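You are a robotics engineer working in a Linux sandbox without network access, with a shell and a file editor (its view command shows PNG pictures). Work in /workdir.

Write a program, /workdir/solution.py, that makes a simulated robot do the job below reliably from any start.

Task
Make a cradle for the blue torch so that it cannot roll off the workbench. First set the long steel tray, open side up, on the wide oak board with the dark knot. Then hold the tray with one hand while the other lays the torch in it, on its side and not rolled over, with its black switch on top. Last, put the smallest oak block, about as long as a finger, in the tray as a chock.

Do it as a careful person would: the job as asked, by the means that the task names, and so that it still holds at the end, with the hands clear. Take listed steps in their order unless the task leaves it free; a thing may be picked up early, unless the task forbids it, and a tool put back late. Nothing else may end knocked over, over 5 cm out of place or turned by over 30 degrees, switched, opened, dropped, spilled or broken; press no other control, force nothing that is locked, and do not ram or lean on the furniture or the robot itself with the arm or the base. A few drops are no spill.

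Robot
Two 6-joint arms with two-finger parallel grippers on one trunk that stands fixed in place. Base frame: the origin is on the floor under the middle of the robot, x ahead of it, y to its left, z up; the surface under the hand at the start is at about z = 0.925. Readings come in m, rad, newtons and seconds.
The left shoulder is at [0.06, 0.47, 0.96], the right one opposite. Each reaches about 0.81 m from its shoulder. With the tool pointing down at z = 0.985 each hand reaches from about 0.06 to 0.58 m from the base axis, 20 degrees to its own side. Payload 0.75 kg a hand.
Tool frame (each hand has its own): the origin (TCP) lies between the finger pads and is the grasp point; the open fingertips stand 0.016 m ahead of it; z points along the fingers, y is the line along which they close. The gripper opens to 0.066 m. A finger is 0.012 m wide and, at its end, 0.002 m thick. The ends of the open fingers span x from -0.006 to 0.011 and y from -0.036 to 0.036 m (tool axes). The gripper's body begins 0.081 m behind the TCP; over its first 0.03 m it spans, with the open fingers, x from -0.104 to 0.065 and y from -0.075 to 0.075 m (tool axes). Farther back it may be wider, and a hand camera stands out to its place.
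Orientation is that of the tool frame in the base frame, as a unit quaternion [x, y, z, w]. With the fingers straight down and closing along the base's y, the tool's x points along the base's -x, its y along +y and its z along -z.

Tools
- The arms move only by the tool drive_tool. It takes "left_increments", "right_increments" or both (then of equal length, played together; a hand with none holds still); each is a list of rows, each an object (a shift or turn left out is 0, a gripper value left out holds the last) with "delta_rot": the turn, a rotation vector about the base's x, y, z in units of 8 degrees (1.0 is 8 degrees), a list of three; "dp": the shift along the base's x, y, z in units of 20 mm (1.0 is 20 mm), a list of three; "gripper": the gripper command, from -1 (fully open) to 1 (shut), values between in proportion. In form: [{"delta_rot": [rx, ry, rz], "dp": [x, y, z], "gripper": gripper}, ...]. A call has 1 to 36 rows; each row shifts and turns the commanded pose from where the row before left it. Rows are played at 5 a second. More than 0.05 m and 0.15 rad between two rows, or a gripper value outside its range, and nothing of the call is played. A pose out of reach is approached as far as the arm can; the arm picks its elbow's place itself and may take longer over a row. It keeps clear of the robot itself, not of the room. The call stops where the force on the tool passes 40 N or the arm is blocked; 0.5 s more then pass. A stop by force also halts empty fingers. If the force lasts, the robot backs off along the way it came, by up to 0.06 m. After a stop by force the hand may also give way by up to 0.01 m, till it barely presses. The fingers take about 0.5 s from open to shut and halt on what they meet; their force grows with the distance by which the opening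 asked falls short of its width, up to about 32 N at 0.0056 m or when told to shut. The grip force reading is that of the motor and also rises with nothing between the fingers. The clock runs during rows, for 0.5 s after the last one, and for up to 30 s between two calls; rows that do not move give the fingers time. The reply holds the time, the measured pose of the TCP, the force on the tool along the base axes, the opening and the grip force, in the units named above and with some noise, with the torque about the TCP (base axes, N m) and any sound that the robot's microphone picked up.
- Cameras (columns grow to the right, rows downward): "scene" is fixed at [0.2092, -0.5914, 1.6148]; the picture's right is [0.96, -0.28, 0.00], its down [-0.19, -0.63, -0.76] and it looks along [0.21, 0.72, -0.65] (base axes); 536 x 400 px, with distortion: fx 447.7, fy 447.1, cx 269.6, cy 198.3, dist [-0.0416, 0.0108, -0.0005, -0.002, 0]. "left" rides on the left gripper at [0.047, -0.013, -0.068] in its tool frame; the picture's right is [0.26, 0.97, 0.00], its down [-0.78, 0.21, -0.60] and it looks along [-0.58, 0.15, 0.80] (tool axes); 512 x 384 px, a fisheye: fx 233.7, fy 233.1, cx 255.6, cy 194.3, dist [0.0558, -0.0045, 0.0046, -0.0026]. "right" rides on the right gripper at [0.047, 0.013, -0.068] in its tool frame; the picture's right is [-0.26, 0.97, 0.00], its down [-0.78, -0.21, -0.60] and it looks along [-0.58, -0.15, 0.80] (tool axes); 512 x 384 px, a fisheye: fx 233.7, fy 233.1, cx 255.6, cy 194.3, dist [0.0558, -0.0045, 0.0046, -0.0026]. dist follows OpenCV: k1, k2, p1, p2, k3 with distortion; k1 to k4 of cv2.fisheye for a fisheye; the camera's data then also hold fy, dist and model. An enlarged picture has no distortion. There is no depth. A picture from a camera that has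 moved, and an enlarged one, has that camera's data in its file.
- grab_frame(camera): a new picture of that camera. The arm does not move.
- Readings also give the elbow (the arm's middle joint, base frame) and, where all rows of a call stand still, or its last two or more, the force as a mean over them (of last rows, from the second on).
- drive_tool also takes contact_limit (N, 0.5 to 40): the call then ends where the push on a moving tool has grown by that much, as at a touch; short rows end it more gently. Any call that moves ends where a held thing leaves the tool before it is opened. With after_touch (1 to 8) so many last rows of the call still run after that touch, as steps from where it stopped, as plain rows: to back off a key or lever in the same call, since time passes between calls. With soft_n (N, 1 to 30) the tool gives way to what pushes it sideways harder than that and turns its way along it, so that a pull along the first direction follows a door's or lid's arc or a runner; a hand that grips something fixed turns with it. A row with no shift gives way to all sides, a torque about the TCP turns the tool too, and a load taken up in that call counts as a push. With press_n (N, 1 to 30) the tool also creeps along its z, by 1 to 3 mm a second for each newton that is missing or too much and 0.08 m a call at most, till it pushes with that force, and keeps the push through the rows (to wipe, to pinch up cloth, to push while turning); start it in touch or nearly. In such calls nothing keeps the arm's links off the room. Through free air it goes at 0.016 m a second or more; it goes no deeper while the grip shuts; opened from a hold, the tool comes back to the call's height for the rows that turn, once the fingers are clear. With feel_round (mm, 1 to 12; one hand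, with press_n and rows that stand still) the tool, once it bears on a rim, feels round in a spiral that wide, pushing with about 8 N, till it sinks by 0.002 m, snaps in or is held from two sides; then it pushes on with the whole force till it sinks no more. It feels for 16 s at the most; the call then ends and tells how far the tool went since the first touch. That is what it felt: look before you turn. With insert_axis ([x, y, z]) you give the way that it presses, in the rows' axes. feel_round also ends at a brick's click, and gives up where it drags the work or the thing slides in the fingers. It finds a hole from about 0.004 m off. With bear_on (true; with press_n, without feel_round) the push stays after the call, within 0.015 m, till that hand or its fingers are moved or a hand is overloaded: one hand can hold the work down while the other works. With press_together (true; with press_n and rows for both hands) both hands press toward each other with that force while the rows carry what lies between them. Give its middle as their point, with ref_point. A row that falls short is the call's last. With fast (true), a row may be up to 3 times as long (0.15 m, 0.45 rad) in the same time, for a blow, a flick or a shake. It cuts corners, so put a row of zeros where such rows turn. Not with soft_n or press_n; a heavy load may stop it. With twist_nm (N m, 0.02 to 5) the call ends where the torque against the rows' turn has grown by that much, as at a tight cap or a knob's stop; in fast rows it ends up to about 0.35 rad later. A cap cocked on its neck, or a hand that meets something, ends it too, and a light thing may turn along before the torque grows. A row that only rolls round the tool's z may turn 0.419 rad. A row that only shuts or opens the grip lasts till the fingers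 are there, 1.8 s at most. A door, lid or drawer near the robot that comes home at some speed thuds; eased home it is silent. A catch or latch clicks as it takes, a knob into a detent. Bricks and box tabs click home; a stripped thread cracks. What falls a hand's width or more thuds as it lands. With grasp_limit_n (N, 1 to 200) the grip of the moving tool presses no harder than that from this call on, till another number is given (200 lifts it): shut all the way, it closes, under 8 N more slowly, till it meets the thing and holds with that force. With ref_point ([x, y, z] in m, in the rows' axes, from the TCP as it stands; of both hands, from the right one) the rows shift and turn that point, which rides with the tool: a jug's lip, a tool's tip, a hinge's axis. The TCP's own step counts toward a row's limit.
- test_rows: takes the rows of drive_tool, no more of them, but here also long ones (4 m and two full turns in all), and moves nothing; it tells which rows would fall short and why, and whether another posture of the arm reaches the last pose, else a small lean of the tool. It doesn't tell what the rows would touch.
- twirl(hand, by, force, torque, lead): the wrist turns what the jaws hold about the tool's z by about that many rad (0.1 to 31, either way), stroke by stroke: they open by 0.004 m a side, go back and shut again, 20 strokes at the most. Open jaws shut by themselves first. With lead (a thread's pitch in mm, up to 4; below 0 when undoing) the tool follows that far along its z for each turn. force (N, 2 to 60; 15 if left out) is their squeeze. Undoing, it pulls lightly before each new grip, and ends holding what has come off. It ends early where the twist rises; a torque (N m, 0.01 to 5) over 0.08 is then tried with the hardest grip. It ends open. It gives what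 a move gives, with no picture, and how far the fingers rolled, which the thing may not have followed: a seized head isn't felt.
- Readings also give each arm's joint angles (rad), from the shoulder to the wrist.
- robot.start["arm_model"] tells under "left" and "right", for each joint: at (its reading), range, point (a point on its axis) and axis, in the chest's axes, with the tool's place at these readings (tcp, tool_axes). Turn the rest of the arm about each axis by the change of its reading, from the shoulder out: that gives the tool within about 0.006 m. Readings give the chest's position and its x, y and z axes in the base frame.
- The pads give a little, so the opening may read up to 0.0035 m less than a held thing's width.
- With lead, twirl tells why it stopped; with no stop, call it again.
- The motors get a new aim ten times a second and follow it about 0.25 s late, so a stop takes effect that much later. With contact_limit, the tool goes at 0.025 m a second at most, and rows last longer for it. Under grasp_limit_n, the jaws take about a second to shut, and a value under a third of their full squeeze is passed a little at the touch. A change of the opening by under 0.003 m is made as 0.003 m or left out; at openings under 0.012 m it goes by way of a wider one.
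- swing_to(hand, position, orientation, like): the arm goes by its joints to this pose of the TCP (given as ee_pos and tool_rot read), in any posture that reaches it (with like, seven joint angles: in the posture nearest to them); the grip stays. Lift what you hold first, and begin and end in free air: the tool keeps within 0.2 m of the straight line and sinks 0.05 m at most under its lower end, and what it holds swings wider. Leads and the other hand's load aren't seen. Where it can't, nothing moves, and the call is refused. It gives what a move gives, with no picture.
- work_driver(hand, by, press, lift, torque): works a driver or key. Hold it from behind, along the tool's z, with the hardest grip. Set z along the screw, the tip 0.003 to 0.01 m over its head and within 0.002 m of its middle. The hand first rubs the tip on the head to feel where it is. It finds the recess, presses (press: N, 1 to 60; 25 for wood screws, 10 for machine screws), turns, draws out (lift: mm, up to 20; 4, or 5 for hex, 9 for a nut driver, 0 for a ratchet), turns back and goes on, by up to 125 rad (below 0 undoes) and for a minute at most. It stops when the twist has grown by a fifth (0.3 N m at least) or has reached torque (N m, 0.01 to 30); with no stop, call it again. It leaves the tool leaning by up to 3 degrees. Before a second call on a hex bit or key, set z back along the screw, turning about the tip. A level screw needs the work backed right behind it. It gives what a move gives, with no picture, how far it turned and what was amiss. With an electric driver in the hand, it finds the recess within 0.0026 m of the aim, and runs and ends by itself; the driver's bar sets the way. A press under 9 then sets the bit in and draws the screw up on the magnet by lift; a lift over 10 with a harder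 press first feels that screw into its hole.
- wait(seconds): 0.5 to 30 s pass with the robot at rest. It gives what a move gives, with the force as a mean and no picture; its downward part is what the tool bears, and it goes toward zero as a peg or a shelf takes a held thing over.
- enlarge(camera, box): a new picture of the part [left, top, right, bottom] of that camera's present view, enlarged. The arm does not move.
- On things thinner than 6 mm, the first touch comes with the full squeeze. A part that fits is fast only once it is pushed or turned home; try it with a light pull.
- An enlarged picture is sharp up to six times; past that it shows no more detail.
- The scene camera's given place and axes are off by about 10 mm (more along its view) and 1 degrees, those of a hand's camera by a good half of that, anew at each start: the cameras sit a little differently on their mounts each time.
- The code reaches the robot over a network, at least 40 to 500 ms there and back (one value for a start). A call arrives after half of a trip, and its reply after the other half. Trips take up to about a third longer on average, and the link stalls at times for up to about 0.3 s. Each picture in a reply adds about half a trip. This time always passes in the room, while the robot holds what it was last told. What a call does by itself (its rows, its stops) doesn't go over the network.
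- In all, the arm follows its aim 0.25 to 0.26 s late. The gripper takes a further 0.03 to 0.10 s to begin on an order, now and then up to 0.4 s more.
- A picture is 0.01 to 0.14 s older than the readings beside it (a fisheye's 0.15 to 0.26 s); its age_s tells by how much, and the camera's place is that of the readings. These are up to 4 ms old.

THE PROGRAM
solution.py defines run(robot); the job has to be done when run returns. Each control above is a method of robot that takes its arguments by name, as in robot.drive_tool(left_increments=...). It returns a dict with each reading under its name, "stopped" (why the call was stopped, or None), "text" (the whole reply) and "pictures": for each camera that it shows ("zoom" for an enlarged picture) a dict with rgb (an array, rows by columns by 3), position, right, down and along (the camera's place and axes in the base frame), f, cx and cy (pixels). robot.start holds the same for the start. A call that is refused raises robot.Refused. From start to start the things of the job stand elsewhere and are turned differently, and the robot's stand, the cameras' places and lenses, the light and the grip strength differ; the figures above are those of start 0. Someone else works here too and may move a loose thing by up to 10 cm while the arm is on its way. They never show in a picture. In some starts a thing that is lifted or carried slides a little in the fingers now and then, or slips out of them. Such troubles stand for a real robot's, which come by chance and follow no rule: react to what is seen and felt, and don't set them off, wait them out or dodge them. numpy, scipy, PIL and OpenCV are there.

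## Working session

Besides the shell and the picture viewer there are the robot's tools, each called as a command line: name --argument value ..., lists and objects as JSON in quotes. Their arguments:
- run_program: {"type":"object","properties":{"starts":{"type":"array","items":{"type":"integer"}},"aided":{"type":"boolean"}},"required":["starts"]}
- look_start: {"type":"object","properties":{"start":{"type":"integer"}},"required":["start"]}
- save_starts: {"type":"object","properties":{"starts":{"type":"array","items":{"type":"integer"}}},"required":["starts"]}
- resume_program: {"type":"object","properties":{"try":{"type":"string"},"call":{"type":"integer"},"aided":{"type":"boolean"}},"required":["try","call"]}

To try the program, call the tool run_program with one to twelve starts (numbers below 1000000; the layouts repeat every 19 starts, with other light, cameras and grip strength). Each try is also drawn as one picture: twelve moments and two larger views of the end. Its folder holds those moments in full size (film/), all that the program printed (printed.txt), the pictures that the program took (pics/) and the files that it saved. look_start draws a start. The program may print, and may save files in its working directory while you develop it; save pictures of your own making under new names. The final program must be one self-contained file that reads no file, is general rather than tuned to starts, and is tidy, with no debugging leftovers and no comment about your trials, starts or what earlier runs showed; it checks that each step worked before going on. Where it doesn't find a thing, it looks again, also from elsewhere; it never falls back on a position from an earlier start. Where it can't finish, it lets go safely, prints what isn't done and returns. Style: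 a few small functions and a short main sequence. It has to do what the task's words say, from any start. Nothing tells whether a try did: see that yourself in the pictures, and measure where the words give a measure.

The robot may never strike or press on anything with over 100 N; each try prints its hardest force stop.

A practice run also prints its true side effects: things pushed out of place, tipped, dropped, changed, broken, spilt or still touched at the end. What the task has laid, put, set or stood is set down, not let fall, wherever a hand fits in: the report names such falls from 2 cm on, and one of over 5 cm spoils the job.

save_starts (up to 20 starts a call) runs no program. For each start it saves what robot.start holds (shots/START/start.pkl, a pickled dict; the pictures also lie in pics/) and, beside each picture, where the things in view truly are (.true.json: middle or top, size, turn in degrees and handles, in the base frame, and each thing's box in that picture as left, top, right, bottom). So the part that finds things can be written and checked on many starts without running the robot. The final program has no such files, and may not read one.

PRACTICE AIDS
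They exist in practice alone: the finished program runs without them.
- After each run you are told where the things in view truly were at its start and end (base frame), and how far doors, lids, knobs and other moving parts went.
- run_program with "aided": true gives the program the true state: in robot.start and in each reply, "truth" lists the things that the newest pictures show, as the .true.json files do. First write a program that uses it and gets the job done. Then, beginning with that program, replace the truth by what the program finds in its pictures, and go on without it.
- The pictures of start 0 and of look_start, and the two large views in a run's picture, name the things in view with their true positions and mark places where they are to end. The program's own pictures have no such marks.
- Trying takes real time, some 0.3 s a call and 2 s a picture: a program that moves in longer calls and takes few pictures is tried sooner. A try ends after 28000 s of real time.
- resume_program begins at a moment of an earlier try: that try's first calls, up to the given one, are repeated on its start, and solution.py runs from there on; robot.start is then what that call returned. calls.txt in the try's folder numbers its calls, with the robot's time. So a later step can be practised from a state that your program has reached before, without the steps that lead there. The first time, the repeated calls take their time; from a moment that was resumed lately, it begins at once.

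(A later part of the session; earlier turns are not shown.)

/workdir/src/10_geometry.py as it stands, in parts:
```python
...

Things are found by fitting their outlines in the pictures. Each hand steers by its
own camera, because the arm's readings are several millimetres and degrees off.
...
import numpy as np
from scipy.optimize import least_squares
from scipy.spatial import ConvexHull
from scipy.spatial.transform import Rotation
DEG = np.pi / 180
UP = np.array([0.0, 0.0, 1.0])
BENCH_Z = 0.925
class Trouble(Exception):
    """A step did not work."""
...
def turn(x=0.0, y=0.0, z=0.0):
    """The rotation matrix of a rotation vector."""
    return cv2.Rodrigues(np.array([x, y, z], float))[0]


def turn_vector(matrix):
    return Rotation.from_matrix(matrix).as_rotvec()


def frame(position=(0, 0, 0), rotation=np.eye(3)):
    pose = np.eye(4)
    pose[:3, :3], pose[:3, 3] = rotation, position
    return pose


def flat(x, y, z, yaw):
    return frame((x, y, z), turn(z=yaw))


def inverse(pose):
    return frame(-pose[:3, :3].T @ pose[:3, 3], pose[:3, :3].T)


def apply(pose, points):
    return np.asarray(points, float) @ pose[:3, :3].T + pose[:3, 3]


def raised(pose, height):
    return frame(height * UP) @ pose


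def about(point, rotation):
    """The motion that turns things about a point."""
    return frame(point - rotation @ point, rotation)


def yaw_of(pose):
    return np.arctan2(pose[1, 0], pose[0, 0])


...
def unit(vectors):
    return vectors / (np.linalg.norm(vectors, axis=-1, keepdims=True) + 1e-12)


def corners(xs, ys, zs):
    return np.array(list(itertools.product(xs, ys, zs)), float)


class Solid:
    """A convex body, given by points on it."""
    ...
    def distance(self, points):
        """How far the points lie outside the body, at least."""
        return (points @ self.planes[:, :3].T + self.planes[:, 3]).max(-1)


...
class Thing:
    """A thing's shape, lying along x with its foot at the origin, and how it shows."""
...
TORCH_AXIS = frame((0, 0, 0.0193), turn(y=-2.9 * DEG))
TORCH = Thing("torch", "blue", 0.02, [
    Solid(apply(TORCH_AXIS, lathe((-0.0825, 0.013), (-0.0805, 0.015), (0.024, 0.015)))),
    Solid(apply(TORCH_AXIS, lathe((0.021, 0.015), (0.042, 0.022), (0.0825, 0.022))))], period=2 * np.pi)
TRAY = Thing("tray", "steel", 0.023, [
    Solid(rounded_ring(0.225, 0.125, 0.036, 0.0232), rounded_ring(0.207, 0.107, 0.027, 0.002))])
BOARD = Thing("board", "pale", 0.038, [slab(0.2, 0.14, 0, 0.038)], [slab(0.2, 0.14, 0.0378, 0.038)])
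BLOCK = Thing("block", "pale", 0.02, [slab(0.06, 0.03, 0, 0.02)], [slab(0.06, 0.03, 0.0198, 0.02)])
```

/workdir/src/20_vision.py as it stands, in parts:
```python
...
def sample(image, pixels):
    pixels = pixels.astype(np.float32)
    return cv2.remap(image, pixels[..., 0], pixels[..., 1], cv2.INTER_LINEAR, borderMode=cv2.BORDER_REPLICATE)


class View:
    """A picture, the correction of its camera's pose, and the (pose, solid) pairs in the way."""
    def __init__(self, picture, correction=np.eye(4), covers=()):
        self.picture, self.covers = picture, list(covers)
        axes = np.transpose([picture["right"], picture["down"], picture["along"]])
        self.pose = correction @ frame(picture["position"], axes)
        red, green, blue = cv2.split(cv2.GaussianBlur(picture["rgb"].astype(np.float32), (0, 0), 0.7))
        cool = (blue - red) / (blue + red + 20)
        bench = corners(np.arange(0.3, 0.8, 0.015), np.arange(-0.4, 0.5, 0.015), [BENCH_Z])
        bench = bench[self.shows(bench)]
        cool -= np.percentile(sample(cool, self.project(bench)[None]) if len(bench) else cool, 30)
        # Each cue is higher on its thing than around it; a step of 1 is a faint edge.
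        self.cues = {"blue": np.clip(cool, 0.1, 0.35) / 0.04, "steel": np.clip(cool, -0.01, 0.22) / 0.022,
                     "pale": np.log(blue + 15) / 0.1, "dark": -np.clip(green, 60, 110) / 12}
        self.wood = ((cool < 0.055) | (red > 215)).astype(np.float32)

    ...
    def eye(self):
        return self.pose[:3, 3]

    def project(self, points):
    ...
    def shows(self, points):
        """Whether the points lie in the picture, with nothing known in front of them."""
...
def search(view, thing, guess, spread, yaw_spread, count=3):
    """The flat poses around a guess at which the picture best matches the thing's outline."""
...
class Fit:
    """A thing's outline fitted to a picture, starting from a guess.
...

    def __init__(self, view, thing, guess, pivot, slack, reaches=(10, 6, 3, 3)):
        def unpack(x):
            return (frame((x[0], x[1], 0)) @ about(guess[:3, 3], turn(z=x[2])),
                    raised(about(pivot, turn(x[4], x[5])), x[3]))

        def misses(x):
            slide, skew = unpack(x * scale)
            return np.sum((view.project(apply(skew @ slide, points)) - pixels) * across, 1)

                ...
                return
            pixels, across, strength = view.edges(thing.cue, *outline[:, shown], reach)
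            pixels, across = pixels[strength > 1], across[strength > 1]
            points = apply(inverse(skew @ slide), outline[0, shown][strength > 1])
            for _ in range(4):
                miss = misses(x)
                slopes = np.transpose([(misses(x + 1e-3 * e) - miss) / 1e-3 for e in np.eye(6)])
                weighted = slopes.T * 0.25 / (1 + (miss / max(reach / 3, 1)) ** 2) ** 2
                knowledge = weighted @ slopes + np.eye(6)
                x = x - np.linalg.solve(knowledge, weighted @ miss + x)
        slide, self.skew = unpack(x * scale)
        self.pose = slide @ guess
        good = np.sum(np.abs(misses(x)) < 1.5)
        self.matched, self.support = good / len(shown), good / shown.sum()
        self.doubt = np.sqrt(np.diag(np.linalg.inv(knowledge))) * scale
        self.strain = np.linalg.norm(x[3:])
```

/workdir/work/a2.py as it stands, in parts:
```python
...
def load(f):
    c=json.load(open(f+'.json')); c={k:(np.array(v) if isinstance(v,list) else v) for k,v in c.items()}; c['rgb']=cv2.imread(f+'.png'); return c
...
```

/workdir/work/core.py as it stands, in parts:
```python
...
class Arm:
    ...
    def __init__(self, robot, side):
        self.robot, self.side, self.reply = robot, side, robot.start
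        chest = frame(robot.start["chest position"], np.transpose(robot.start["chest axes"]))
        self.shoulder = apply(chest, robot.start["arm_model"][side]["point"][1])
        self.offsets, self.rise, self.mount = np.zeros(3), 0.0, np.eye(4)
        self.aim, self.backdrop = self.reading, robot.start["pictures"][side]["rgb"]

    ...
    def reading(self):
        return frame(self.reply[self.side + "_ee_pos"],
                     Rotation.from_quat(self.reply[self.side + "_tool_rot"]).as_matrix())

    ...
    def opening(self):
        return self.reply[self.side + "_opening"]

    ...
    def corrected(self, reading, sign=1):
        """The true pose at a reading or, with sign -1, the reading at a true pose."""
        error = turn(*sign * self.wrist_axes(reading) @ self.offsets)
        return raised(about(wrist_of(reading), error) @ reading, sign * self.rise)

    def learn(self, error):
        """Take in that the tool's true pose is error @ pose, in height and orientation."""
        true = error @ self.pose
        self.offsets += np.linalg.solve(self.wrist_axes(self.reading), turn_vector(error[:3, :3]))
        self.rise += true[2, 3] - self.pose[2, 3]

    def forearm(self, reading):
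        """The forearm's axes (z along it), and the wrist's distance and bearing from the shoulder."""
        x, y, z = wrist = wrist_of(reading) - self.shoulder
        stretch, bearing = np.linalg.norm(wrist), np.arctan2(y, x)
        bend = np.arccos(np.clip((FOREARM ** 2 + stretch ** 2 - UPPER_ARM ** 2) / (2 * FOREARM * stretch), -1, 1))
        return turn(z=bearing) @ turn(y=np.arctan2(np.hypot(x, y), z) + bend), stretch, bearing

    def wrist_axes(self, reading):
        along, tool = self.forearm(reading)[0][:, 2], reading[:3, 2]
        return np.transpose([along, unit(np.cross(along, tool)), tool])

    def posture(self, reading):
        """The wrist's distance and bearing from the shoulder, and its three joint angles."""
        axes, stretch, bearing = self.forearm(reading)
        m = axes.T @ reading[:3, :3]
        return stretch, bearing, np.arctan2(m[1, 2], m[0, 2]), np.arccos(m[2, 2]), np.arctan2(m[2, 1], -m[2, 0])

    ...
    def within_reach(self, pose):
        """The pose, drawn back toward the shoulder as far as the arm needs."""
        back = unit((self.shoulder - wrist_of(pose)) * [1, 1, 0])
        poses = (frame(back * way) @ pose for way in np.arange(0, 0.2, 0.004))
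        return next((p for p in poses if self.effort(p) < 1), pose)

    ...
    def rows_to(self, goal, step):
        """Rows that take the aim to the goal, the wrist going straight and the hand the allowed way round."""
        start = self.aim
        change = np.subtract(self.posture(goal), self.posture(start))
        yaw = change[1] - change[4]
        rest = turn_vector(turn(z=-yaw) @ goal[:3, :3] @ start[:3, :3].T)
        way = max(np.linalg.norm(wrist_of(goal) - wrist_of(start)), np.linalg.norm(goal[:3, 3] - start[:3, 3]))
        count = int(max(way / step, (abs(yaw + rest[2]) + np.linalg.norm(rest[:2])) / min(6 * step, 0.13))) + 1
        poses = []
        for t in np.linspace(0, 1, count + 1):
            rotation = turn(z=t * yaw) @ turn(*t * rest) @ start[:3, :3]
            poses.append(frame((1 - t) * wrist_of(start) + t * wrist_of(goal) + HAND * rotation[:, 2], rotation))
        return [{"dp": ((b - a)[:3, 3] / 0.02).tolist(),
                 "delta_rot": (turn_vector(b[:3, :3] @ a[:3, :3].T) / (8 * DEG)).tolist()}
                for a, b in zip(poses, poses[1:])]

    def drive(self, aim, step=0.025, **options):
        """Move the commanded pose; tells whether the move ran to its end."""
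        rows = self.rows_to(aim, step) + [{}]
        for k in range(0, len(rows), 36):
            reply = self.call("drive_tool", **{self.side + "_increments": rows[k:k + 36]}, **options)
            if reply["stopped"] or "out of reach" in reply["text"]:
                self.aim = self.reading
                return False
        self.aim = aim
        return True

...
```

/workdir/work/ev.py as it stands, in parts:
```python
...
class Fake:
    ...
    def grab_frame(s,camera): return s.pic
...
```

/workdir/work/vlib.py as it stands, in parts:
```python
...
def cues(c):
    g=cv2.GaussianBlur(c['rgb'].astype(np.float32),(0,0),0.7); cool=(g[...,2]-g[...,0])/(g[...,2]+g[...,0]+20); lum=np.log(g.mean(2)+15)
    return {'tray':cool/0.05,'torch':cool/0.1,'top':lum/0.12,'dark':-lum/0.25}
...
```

```bash
cd /workdir
cat > src/30_arm.py <<'E'


# ---------------------------------------------------------------- moving

UPPER_ARM, FOREARM, HAND = 0.30585, 0.3, 0.2
WIDE = 0.066
BODY_BOXES = [((-0.025, 0.025), (-0.075, 0.075), (-0.12, -0.07)),      # finger rail
              ((-0.104, 0.065), (-0.025, 0.025), (-0.125, -0.081)),    # camera brackets
              ((-0.04, 0.04), (-0.04, 0.04), (-0.24, -0.1))]           # wrist
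BODY = [Solid(corners(*box)) for box in BODY_BOXES]
BODY_POINTS = np.vstack([corners(*(np.linspace(a, b, int((b - a) / 0.03) + 2) for a, b in box)) for box in BODY_BOXES])
# Cross-sections of a finger: x from, x to, y from, y to (from the jaw's plane), z.
FINGER_END = (-0.0027, 0.0072, 0.0001, 0.0014, 0.016), (-0.0154, 0.0144, 0.0036, 0.0174, -0.02)
FINGER_STEM = *FINGER_END, (-0.032, 0.012, 0.006, 0.03, -0.065)
FINGER_ROOT = ((-0.01, 0.014, 0.003, 0.022, -0.018), (-0.01, 0.028, 0.003, 0.023, -0.032),
               (-0.01, 0.032, 0.003, 0.023, -0.046), (-0.01, 0.022, 0.003, 0.023, -0.07))


def fingers(opening, sections):
    points = np.vstack([corners(s[:2], s[2:4], s[4:]) for s in sections]) + [0, opening / 2, 0]
    return [Solid(points), Solid(points * [1, -1, 1])]


def hand_at(position, heading=0.0, pitch=0.0, roll=0.0):
    """A tool pose with the fingers pointing down, forward by pitch and to the left by roll."""
    return frame(position, turn(z=heading) @ turn(x=roll) @ turn(y=np.pi - pitch))


def wrist_of(pose):
    return pose[:3, 3] - HAND * pose[:3, 2]


def clearance(pose, obstacles):
    """How far a hand's body stays from the (pose, solid) obstacles."""
    return min(solid.distance(apply(inverse(place) @ pose, BODY_POINTS)).min() for place, solid in obstacles)


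class Arm:
    """Moves a tool to true poses, as far as the errors of its readings have been learnt."""

    def __init__(self, robot, side):
        self.robot, self.side, self.reply = robot, side, robot.start
        chest = frame(robot.start["chest position"], np.transpose(robot.start["chest axes"]))
        self.shoulder = apply(chest, robot.start["arm_model"][side]["point"][1])
        self.wrist_offsets, self.rise, self.aim = np.zeros(3), 0.0, self.reading

    @property
    def reading(self):
        return frame(self.reply[self.side + "_ee_pos"],
                     Rotation.from_quat(self.reply[self.side + "_tool_rot"]).as_matrix())

    @property
    def opening(self):
        return self.reply[self.side + "_opening"]

    @property
    def pose(self):
        return self.corrected(self.reading)

    def corrected(self, reading, sign=1):
        """The true pose at a reading or, with sign -1, the reading at a true pose."""
        error = turn(*sign * self.wrist_axes(reading) @ self.wrist_offsets)
        return raised(about(wrist_of(reading), error) @ reading, sign * self.rise)

    def learn(self, error):
        """Take in that the tool's true pose is error @ pose, in height and orientation."""
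        true = error @ self.pose
        self.wrist_offsets += np.linalg.solve(self.wrist_axes(self.reading), turn_vector(error[:3, :3]))
        self.rise += true[2, 3] - self.pose[2, 3]

    def bearing(self, point):
        return np.arctan2(*(point - self.shoulder)[1::-1])

    def forearm(self, reading):
        """The forearm's axes (z along it), and the wrist's distance and bearing from the shoulder."""
        x, y, z = wrist = wrist_of(reading) - self.shoulder
        stretch, bearing = np.linalg.norm(wrist), np.arctan2(y, x)
        bend = np.arccos(min((FOREARM ** 2 + stretch ** 2 - UPPER_ARM ** 2) / (2 * FOREARM * stretch), 1))
        return turn(z=bearing) @ turn(y=np.arctan2(np.hypot(x, y), z) + bend), stretch, bearing

    def wrist_axes(self, reading):
        along, tool = self.forearm(reading)[0][:, 2], reading[:3, 2]
        return np.transpose([along, unit(skew_matrix(along) @ tool), tool])

    def posture(self, reading):
        """The wrist's distance and bearing from the shoulder, and its three joint angles."""
        axes, stretch, bearing = self.forearm(reading)
        m = axes.T @ reading[:3, :3]
        return stretch, bearing, np.arctan2(m[1, 2], m[0, 2]), np.arccos(m[2, 2]), np.arctan2(m[2, 1], -m[2, 0])

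    def effort(self, pose):
        """How awkward a pose is for the arm: 0 when easy, 1 near its limits."""
        stretch, _, twist, flex, spin = self.posture(self.corrected(pose, -1))
        return max(0, (stretch - 0.53) / 0.06, (0.26 - stretch) / 0.06, (abs(twist) - 1.0) / 0.6,
                   (flex - 1.85) / 0.25, (0.7 - flex) / 0.35, (abs(spin) - 2.3) / 0.6)

    def within_reach(self, pose):
        """The pose, drawn back toward the shoulder as far as the arm needs."""
        back = unit((self.shoulder - wrist_of(pose)) * [1, 1, 0])
        poses = (frame(back * way) @ pose for way in np.arange(0, 0.3, 0.003))
        return next((p for p in poses if self.effort(p) < 1), pose)

    def play(self, rows, **options):
        """Play rows and let the arm settle; tells whether they ran to their end."""
        rows = rows + [{}]
        for k in range(0, len(rows), 36):
            self.reply = self.robot.drive_tool(**{self.side + "_increments": rows[k:k + 36]}, **options)
            if self.reply["stopped"] or "out of reach" in self.reply["text"]:
                self.aim = self.reading
                return False
        return True

    def drive(self, aim, step):
        """Move the commanded pose, the wrist going straight and the hand turning the way it can."""
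        start, self.aim = self.aim, aim
        change = np.subtract(self.posture(aim), self.posture(start))
        yaw = change[1] - change[4]
        rest = turn_vector(turn(z=-yaw) @ aim[:3, :3] @ start[:3, :3].T)
        angle = abs(yaw + rest[2]) + np.linalg.norm(rest[:2])
        count = int(max(np.linalg.norm(aim[:3, 3] - start[:3, 3]) / step, angle / min(6 * step, 0.12))) + 1
        poses = []
        for t in np.linspace(0, 1, count + 1):
            rotation = turn(z=t * yaw) @ turn(*t * rest) @ start[:3, :3]
            poses.append(frame((1 - t) * wrist_of(start) + t * wrist_of(aim) + HAND * rotation[:, 2], rotation))
        return self.play([{"dp": ((b - a)[:3, 3] / 0.02).tolist(),
                           "delta_rot": (turn_vector(b[:3, :3] @ a[:3, :3].T) / (8 * DEG)).tolist()}
                          for a, b in zip(poses, poses[1:])])

    def nudge(self, pose, step=0.008):
        """Shift the command by what still lies between the tool and a pose."""
        now = self.pose
        return self.drive(frame(self.aim[:3, 3] + (pose - now)[:3, 3], pose[:3, :3] @ now[:3, :3].T @ self.aim[:3, :3]),
                          step)

    def move(self, pose, tolerance=0.015, step=0.02):
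        """Go to a pose, as near as it is in reach, and correct what the soft joints leave over."""
        pose = self.within_reach(pose)
        if apart(self.pose, pose) > 0.08 or pose[2, 3] > self.pose[2, 3] + 0.015:
            self.drive(raised(self.corrected(pose, -1), 0.008), step)
        for _ in range(3):
            if apart(self.pose, pose) > tolerance:
                self.nudge(pose, step / 2)
        if apart(self.pose, pose) > 0.025:
            raise Trouble(f"the {self.side} hand was held up")

    def sink(self, pose):
        """Come down to a pose from a little above, ending on a downward stroke."""
        self.move(raised(pose, 0.018), 0.004)
        self.nudge(raised(pose, 0.007), 0.005)
        self.nudge(pose, 0.004)

    def touch_down(self, pose):
        """Sink to a pose and on, until what is under the hand takes the load."""
        self.sink(raised(pose, 0.001))
        for _ in range(5):
            height = self.pose[2, 3]
            if not self.drive(raised(self.aim, -0.003), 0.003):
                break
            if self.pose[2, 3] > height - 0.0012 and height < pose[2, 3] + 0.005:
                break

    def set_jaws(self, opening, force=200):
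        self.play([{"gripper": float(np.clip(1 - 2 * opening / WIDE, -1, 1))}, {}], grasp_limit_n=force)
E
python3 - <<'E'
p='/workdir/src/30_arm.py'; s=open(p).read()
s=s.replace("unit(skew_matrix(along) @ tool)","unit(np.cross(along, tool))")
open(p,'w').write(s)
p='/workdir/src/10_geometry.py'; s=open(p).read()
s=s.replace('''def yaw_of(pose):''','''def apart(a, b):
    """How far two poses are apart, a degree counting as 1.5 mm."""
    gap = inverse(a) @ b
    return max(np.linalg.norm(gap[:3, 3]), 0.086 * np.linalg.norm(turn_vector(gap[:3, :3])))


def yaw_of(pose):''')
s=s.replace("from scipy.optimize import least_squares\n","")
s+='''CHOCK = Thing("block", "warm", 0.02, BLOCK.solids)    # the block as it shows against the steel
BOARD_Z = BENCH_Z + 0.038
FLOOR = 0.004                                         # the tray's floor above its foot
'''
open(p,'w').write(s)
p='/workdir/src/20_vision.py'; s=open(p).read()
s=s.replace('''        self.wood = (''','''        self.cues["warm"] = -self.cues["steel"]
        self.wood = (''')
s=s.replace('''                knowledge = weighted @ slopes + np.eye(6)
                x = x - np.linalg.solve(knowledge, weighted @ miss + x)''','''                x = x - np.linalg.solve(weighted @ slopes + np.eye(6), weighted @ miss + x)''')
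s=s.replace('''        self.doubt = np.sqrt(np.diag(np.linalg.inv(knowledge))) * scale
        self.strain = np.linalg.norm(x[3:])
''','''        self.strain = np.linalg.norm(x[3:])

    @property
    def sure(self):
        return self.matched > 0.25 and self.support > 0.66 and self.strain < 4


def best_fit(view, thing, guess, pivot, slack, spread, yaw_spread):
    """The best sure fit of a thing at or around a guess, with its merit; (0, None) if there is none."""
    found = search(view, thing, guess, spread, yaw_spread)
    fits = [(score, Fit(view, thing, pose, pivot, slack)) for score, pose in [(found[0][0], guess), *found]]
    rated = [(score + fit.matched - 0.03 * fit.strain, fit) for score, fit in fits if fit.sure]
    return max(rated, key=lambda pair: pair[0], default=(0, None))


def switch_roll(view, pose):
    """By how much the torch's switch is turned from the top about its axis; None if it is out of sight."""
    angles = np.arange(-180, 180, 3) * DEG
    outward = np.c_[0 * angles, -np.sin(angles), np.cos(angles)]
    axis = pose @ TORCH_AXIS
    points = apply(axis, 0.0168 * outward + corners(np.linspace(0.003, 0.014, 6), [0], [0])[:, None])
    shown = view.shows(points) & (np.sum(outward @ axis[:3, :3].T * unit(view.eye - points), -1) > 0.3)
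    if not shown.any():
        return None
    pixels = view.project(points)
    blue = sample(view.picture["rgb"][..., 2].astype(np.float32), pixels)
    black = shown & (sample(view.cues["blue"], pixels) < 7.5) & (blue < 0.75 * np.percentile(blue[shown], 75))
    share = black.mean(0)
    peak = np.argmax(sum(np.roll(share, k) for k in range(-6, 7)))
    near = np.arange(peak - 8, peak + 9) % len(angles)
    if share[near].sum() < 4:
        return None
    return np.angle(np.sum(share[near] * np.exp(1j * angles[near])))
''')
s=s.replace("reaches=(10, 6, 3, 3)","reaches=(14, 8, 5, 3, 3)")
open(p,'w').write(s)
E
cat > src/40_hand.py <<'E'


# ---------------------------------------------------------------- eye and hand together

# How far a fit may slide, turn, rise and tilt from its guess.
UNKNOWN_ARM = 0.02, 0.1, 0.012, 0.06
KNOWN_ARM = 0.02, 0.1, 0.005, 0.004
IN_THE_AIR = 0.01, 0.1, 0.008, 0.1
IN_THE_SCENE = 0.01, 0.1, 0.015, 0.012


def scene_places(picture, thing, count):
    """The likeliest poses of a thing on the bench, by the scene camera."""
    view = View(picture)
    found = search(view, thing, flat(0.52, 0, BENCH_Z, 0), (0.3, 0.52), thing.period / 2, count)
    return [Fit(view, thing, pose, view.eye, IN_THE_SCENE, (3, 2, 2)).pose for _, pose in found]


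def lies_over(pose, place, half_length, half_width):
    x, y, _ = apply(inverse(place), pose[:3, 3])
    return abs(x) < half_length and abs(y) < half_width


class Hand(Arm):
    """An arm with its camera, and its own idea of where the things are."""

    def __init__(self, robot, side, places):
        super().__init__(robot, side)
        self.places, self.mount, self.other, self.load = dict(places), np.eye(4), None, None

    def body(self):
        return [(self.pose, solid) for solid in BODY]

    def jaws(self):
        return [(self.pose, solid) for part in (FINGER_STEM, FINGER_ROOT) for solid in fingers(self.opening, part)]

    def obstacles(self, but):
        """The other hand and the known things, as (pose, solid) pairs."""
        things = [(pose, solid) for thing, pose in self.places.items() if thing not in but for solid in thing.solids]
        return things + self.other.body() + self.other.jaws()

    def picture(self):
        return self.robot.grab_frame(camera=self.side)["pictures"][self.side]

    def view(self, thing, picture=None):
        """A view in which to find a thing; the open tray hides only the board."""
        covers = self.jaws() + self.obstacles(but=(thing,) if thing is BOARD else (thing, TRAY))
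        return View(picture or self.picture(), self.pose @ self.mount @ inverse(self.reading), covers)

    def calibrate_camera(self):
        """Find how the camera truly sits, from the open fingers against two backgrounds."""
        picture = self.picture()
        view = View({**picture, "rgb": np.maximum(picture["rgb"], self.robot.start["pictures"][self.side]["rgb"])})
        ends = Thing("fingers", "dark", 0, fingers(WIDE, FINGER_END))
        fit = Fit(view, ends, self.reading, view.eye, (0.007, 0.006, 0.007, 0.006), (30, 20, 10, 5, 3))
        if fit.matched > 0.4:
            self.mount = inverse(fit.skew @ fit.pose) @ self.reading

    def vantage(self, point, lean, swing=0.0):
        """An easy pose from which the camera sees all round a point."""
        heading = self.bearing(point) + swing
        poses = [hand_at(point, heading, pitch * DEG) @ frame((0.05, 0, -0.19)) for pitch in range(lean, 45, 5)]
        return next((pose for pose in poses if self.effort(pose) < 0.7), poses[-1])

    def level_under(self, thing, pose):
        """The height of what would bear a thing at a pose."""
        if thing in (TORCH, BLOCK) and lies_over(pose, self.places[TRAY], 0.1, 0.052):
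            return self.places[TRAY][2, 3] + FLOOR
        return BOARD_Z if thing is not BOARD and lies_over(pose, self.places[BOARD], 0.1, 0.07) else BENCH_Z

    def find(self, view, thing, guess, spread, yaw_spread, slack=KNOWN_ARM):
        """Find a thing at rest around a guess, note its place, and learn from it how the hand stands."""
        around = corners(*[np.linspace(-spread, spread, 9)] * 2, [0])
        rated = []
        for level in {self.level_under(thing, frame(step) @ guess) for step in around}:
            looks = CHOCK if thing is BLOCK and level not in (BENCH_Z, BOARD_Z) else thing
            merit, fit = best_fit(view, looks, flat(*guess[:2, 3], level, yaw_of(guess)), self.pose[:3, 3], slack,
                                  (spread, spread), yaw_spread)
            if fit and self.level_under(thing, fit.pose) == level:
                rated.append((merit, fit))
        if not rated:
            return False
        fit = max(rated, key=lambda pair: pair[0])[1]
        seen = inverse(self.pose) @ fit.skew @ fit.pose
        self.learn(inverse(fit.skew))
        self.places[thing] = flat(*(self.pose @ seen)[:2, 3], fit.pose[2, 3], yaw_of(self.pose @ seen))
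        return True

    def track(self, thing, picture=None):
        """Look again at a thing that should be where it was; tells how far off it lies."""
        before = self.places[thing]
        if not self.find(self.view(thing, picture), thing, before, 0.025, 0.15):
            raise Trouble(f"the {thing.name} is not where it was")
        return apart(before, self.places[thing])

    def outlooks(self, thing):
        """Where to look for a thing and from which side: its last place, the scene camera's hints, all over."""
        for swing in (0, 0.7, -0.7):
            yield self.places[thing], swing
        self.park()
        for pose in scene_places(self.robot.grab_frame(camera="scene")["pictures"]["scene"], thing, 3):
            yield pose, 0
        for x, y in itertools.product((0.4, 0.58), (0.0, 0.18, 0.36)):
            yield flat(x, np.copysign(y, self.shoulder[1]), BENCH_Z, 0), 0

    def spot(self, thing, lean=10, slack=KNOWN_ARM):
        """Look for a thing from above until it is found; returns the picture that shows it."""
        for guess, swing in self.outlooks(thing):
            self.move(self.vantage(guess[:3, 3] + thing.level * UP, lean, swing))
            picture = self.picture()
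            if self.find(self.view(thing, picture), thing, guess, 0.15, thing.period / 2, slack):
                return picture
        raise Trouble(f"the {thing.name} is nowhere to be seen")

    def measure_load(self, thing, guess, picture=None):
        """The pose of a thing that hangs in the air near a guess, or None."""
        fit = best_fit(self.view(thing, picture), thing, guess, guess[:3, 3], IN_THE_AIR, (0.025, 0.025), 0.2)[1]
        return fit and fit.skew @ fit.pose

    def reach_for(self, thing, grip, opening):
        """Bring the open fingers to a grip on a thing, steering by the camera on the way down."""
        self.move(raised(self.places[thing] @ grip, 0.1))
        self.set_jaws(opening)
        self.track(thing)
        for _ in range(4):
            self.move(raised(self.places[thing] @ grip, 0.05), 0.004)
            if self.track(thing) < 0.004:
                return self.sink(self.places[thing] @ grip)
        raise Trouble(f"the {thing.name} keeps moving")

    def clasp(self, thing, least, most, force=200):
        """Shut the fingers, and check that what they hold is as thick as expected."""
        self.set_jaws(0, force)
        if not least < self.opening < most:
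            raise Trouble(f"the {self.side} hand missed the {thing.name}")
        self.load = thing, inverse(self.pose) @ self.places[thing], least

    def carry(self, *poses, tolerance=0.015):
        """Take the held thing through poses, checking that it stays in the fingers."""
        thing, held, least = self.load
        for pose in poses:
            self.move(pose @ inverse(held), tolerance, 0.015)
            self.places[thing] = self.pose @ held
            if self.opening < least:
                self.load = None
                raise Trouble(f"the {thing.name} slipped out of the fingers")

    def set_down(self, pose, gap):
        """Lower the held thing to a pose until it rests, open by a gap and draw the fingers up."""
        thing, held, _ = self.load
        self.touch_down(pose @ inverse(held))
        self.places[thing] = flat(*(self.pose @ held)[:2, 3], pose[2, 3], yaw_of(pose))
        self.let_go(gap)

    def let_go(self, gap=0.016):
        self.set_jaws(self.opening + gap)
        self.load = None
        self.move(raised(self.pose, 0.06), step=0.01)

    def park(self):
        """Rise clear of the things and draw back toward the shoulder."""
        self.move(raised(self.pose, max(BENCH_Z + 0.17 - self.pose[2, 3], 0)))
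        inward = -np.sign(self.shoulder[1])
        self.move(hand_at(self.shoulder + [0.25, 0.15 * inward, 0.17], 0.5 * inward))
        self.set_jaws(WIDE)
E
python3 - <<'E'
import json,glob
for s in (0,5):
    for t in json.load(open(f'/workdir/shots/{s}/pics/000_scene.true.json'))['things']:
        if 'router' in t['name'] or 'sander' in t['name'] or 'parts' in t['name']: print(t)
import pickle
log=pickle.load(open('/workdir/runs/011_start0/log.pkl','rb'))
print([t for t in log[2][2]['truth'] if 'wood router' in t['name']])
E
```

```text
{'name': 'magnetic parts tray', 'centre': [0.521, 0.148, 0.937], 'size': [0.125, 0.225, 0.024], 'yaw': -90.0, 'tilt': 0, 'foot_top_z': [0.925, 0.949], 'box': [254, 166, 357, 216]}
{'name': 'orbital sander', 'centre': [0.586, 0.391, 0.995], 'size': [0.193, 0.125, 0.14], 'yaw': 50.0, 'tilt': 0, 'foot_top_z': [0.925, 1.065], 'box': [268, 85, 315, 156]}
{'name': 'magnetic parts tray', 'centre': [0.571, 0.248, 0.937], 'size': [0.125, 0.225, 0.024], 'yaw': -90.0, 'tilt': 0, 'foot_top_z': [0.925, 0.949], 'box': [160, 192, 242, 238]}
{'name': 'orbital sander', 'centre': [0.636, 0.491, 0.995], 'size': [0.193, 0.125, 0.14], 'yaw': 50.0, 'tilt': 0, 'foot_top_z': [0.925, 1.065], 'box': [83, 219, 169, 290]}
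[{'name': 'wood router', 'centre': [0.744, 0.064, 1.039], 'size': [0.242, 0.15, 0.228], 'yaw': -70.0, 'tilt': 0, 'foot_top_z': [0.925, 1.153]}]
```

```bash
cd /workdir && ls && ls src work && cat src/00* 2>/dev/null; cat src/10_geometry.py
```

```text
pics
runs
shots
solution.py
src
start0
work
src:
10_geometry.py
20_vision.py
30_arm.py
40_hand.py

work:
__pycache__
a1.py
a10.py
a11.py
a12.py
a13.py
a2.py
a3.py
a4.py
a5.py
a6.py
a7.py
a8.py
a9.py
build.py
core.py
dbg.py
e1.py
e2.py
e3.py
err_003_start18.pkl
ev.py
m0.png
m12.png
m18.png
m6.png
mont.py
o.txt
o1.txt
o2.txt
ref.py
ref_011_start0.pkl
ref_011_start1.pkl
ref_011_start12.pkl
ref_011_start17.pkl
ref_011_start2.pkl
ref_011_start6.pkl
s.png
sheet.py
t_mount.py
t_reach.py
t_scene.py
v1.py
v2.py
vlib.py
xlib.py
"""Cradle a torch: tray onto the board, torch into the held tray, block beside it.

Things are found by fitting their outlines in the pictures. Each hand steers by its
own camera, because the arm's readings are several millimetres and degrees off.
"""
import itertools

import cv2
import numpy as np
from scipy.spatial import ConvexHull
from scipy.spatial.transform import Rotation

DEG = np.pi / 180
UP = np.array([0.0, 0.0, 1.0])
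BENCH_Z = 0.925


class Trouble(Exception):
    """A step did not work."""


# ---------------------------------------------------------------- geometry

def turn(x=0.0, y=0.0, z=0.0):
    """The rotation matrix of a rotation vector."""
    return cv2.Rodrigues(np.array([x, y, z], float))[0]


def turn_vector(matrix):
    return Rotation.from_matrix(matrix).as_rotvec()


def frame(position=(0, 0, 0), rotation=np.eye(3)):
    pose = np.eye(4)
    pose[:3, :3], pose[:3, 3] = rotation, position
    return pose


def flat(x, y, z, yaw):
    return frame((x, y, z), turn(z=yaw))


def inverse(pose):
    return frame(-pose[:3, :3].T @ pose[:3, 3], pose[:3, :3].T)


def apply(pose, points):
    return np.asarray(points, float) @ pose[:3, :3].T + pose[:3, 3]


def raised(pose, height):
    return frame(height * UP) @ pose


def about(point, rotation):
    """The motion that turns things about a point."""
    return frame(point - rotation @ point, rotation)


def apart(a, b):
    """How far two poses are apart, a degree counting as 1.5 mm."""
    gap = inverse(a) @ b
    return max(np.linalg.norm(gap[:3, 3]), 0.086 * np.linalg.norm(turn_vector(gap[:3, :3])))


def yaw_of(pose):
    return np.arctan2(pose[1, 0], pose[0, 0])


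def wrap(angle, period=2 * np.pi):
    return (angle + period / 2) % period - period / 2


def unit(vectors):
    return vectors / (np.linalg.norm(vectors, axis=-1, keepdims=True) + 1e-12)


def corners(xs, ys, zs):
    return np.array(list(itertools.product(xs, ys, zs)), float)


class Solid:
    """A convex body, given by points on it."""

    def __init__(self, *points):
        self.points = np.vstack(points)
        hull = ConvexHull(self.points)
        self.planes = hull.equations
        self.faces = np.c_[np.repeat(np.arange(len(hull.simplices)), 3), hull.neighbors.ravel()]
        self.edges = hull.simplices[:, [[1, 2], [0, 2], [0, 1]]].reshape(-1, 2)

    def outline(self, eye, step):
        """Points on the outline seen from the eye, with their tangents and outward normals."""
        front = (self.planes[:, :3] @ eye + self.planes[:, 3] > 0)[self.faces]
        start, end = self.points[self.edges[front[:, 0] & ~front[:, 1]].T]
        lengths = np.linalg.norm(end - start, axis=1)
        ends = np.cumsum(lengths)
        along = np.arange(step / 2, lengths.sum(), step)
        edge = np.searchsorted(ends, along)
        tangents = unit(end - start)[edge]
        points = end[edge] - tangents * (ends[edge] - along)[:, None]
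        normals = unit(np.cross(tangents, points - eye))
        normals *= np.sign(np.sum(normals * (points - self.points.mean(0)), 1))[:, None]
        return np.stack([points, tangents, normals])

    def hides(self, eye, points, margin, reach=1.0):
        """Whether the rays from the eye to the points pass through the body."""
        slope = (points - eye) @ self.planes[:, :3].T + 1e-12
        crossing = (margin - self.planes[:, :3] @ eye - self.planes[:, 3]) / slope
        enters = np.where(slope < 0, crossing, 0).max(-1)
        leaves = np.where(slope > 0, crossing, reach).min(-1)
        return np.maximum(enters, 0) < np.minimum(leaves, reach)

    def distance(self, points):
        """How far the points lie outside the body, at least."""
        return (points @ self.planes[:, :3].T + self.planes[:, 3]).max(-1)


def rounded_ring(length, width, radius, z):
    angles = (np.linspace(0, 1, 6) + np.arange(4)[:, None]) * np.pi / 2
    centres = np.array([[1, 1], [-1, 1], [-1, -1], [1, -1]]) * [length / 2 - radius, width / 2 - radius]
    ring = centres[:, None] + radius * np.stack([np.cos(angles), np.sin(angles)], -1)
    return np.c_[ring.reshape(-1, 2), np.full(angles.size, z)]


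def lathe(*profile):
    """Points on a body of revolution about x, from (x, radius) pairs."""
    angles = np.arange(24) * np.pi / 12
    return np.array([[x, r * np.cos(a), r * np.sin(a)] for x, r in profile for a in angles])


def slab(length, width, bottom, top):
    return Solid(corners((-length / 2, length / 2), (-width / 2, width / 2), (bottom, top)))


# ---------------------------------------------------------------- the things

class Thing:
    """A thing's shape, lying along x with its foot at the origin, and how it shows."""

    def __init__(self, name, cue, level, solids, faces=(), period=np.pi):
        self.name, self.cue, self.level, self.period = name, cue, level, period
        self.solids, self.faces = solids, faces
        self.radius = max(np.linalg.norm(s.points[:, :2], axis=1).max() for s in solids)

    def outline(self, pose, eye, whole=True):
        """Outline points, tangents and normals; unless whole, only those of its bright faces."""
        eye = apply(inverse(pose), eye)
        parts = [face.outline(eye, self.radius / 30) for face in self.faces]
        for solid in self.solids if whole or not parts else ():
            part = solid.outline(eye, self.radius / 30)
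            for other in self.solids:
                if other is not solid:
                    part = part[:, ~other.hides(eye, part[0], -0.0003, reach=9)]
            parts.append(part)
        points, tangents, normals = np.concatenate(parts, 1) @ pose[:3, :3].T
        return points + pose[:3, 3], tangents, normals


TORCH_AXIS = frame((0, 0, 0.0193), turn(y=-2.9 * DEG))
TORCH = Thing("torch", "blue", 0.02, [
    Solid(apply(TORCH_AXIS, lathe((-0.0825, 0.013), (-0.0805, 0.015), (0.024, 0.015)))),
    Solid(apply(TORCH_AXIS, lathe((0.021, 0.015), (0.042, 0.022), (0.0825, 0.022))))], period=2 * np.pi)
TRAY = Thing("tray", "steel", 0.023, [
    Solid(rounded_ring(0.225, 0.125, 0.036, 0.0232), rounded_ring(0.207, 0.107, 0.027, 0.002))])
BOARD = Thing("board", "pale", 0.038, [slab(0.2, 0.14, 0, 0.038)], [slab(0.2, 0.14, 0.0378, 0.038)])
BLOCK = Thing("block", "pale", 0.02, [slab(0.06, 0.03, 0, 0.02)], [slab(0.06, 0.03, 0.0198, 0.02)])

CHOCK = Thing("block", "warm", 0.02, BLOCK.solids)    # the block as it shows against the steel
BOARD_Z = BENCH_Z + 0.038
FLOOR = 0.004                                         # the tray's floor above its foot
```

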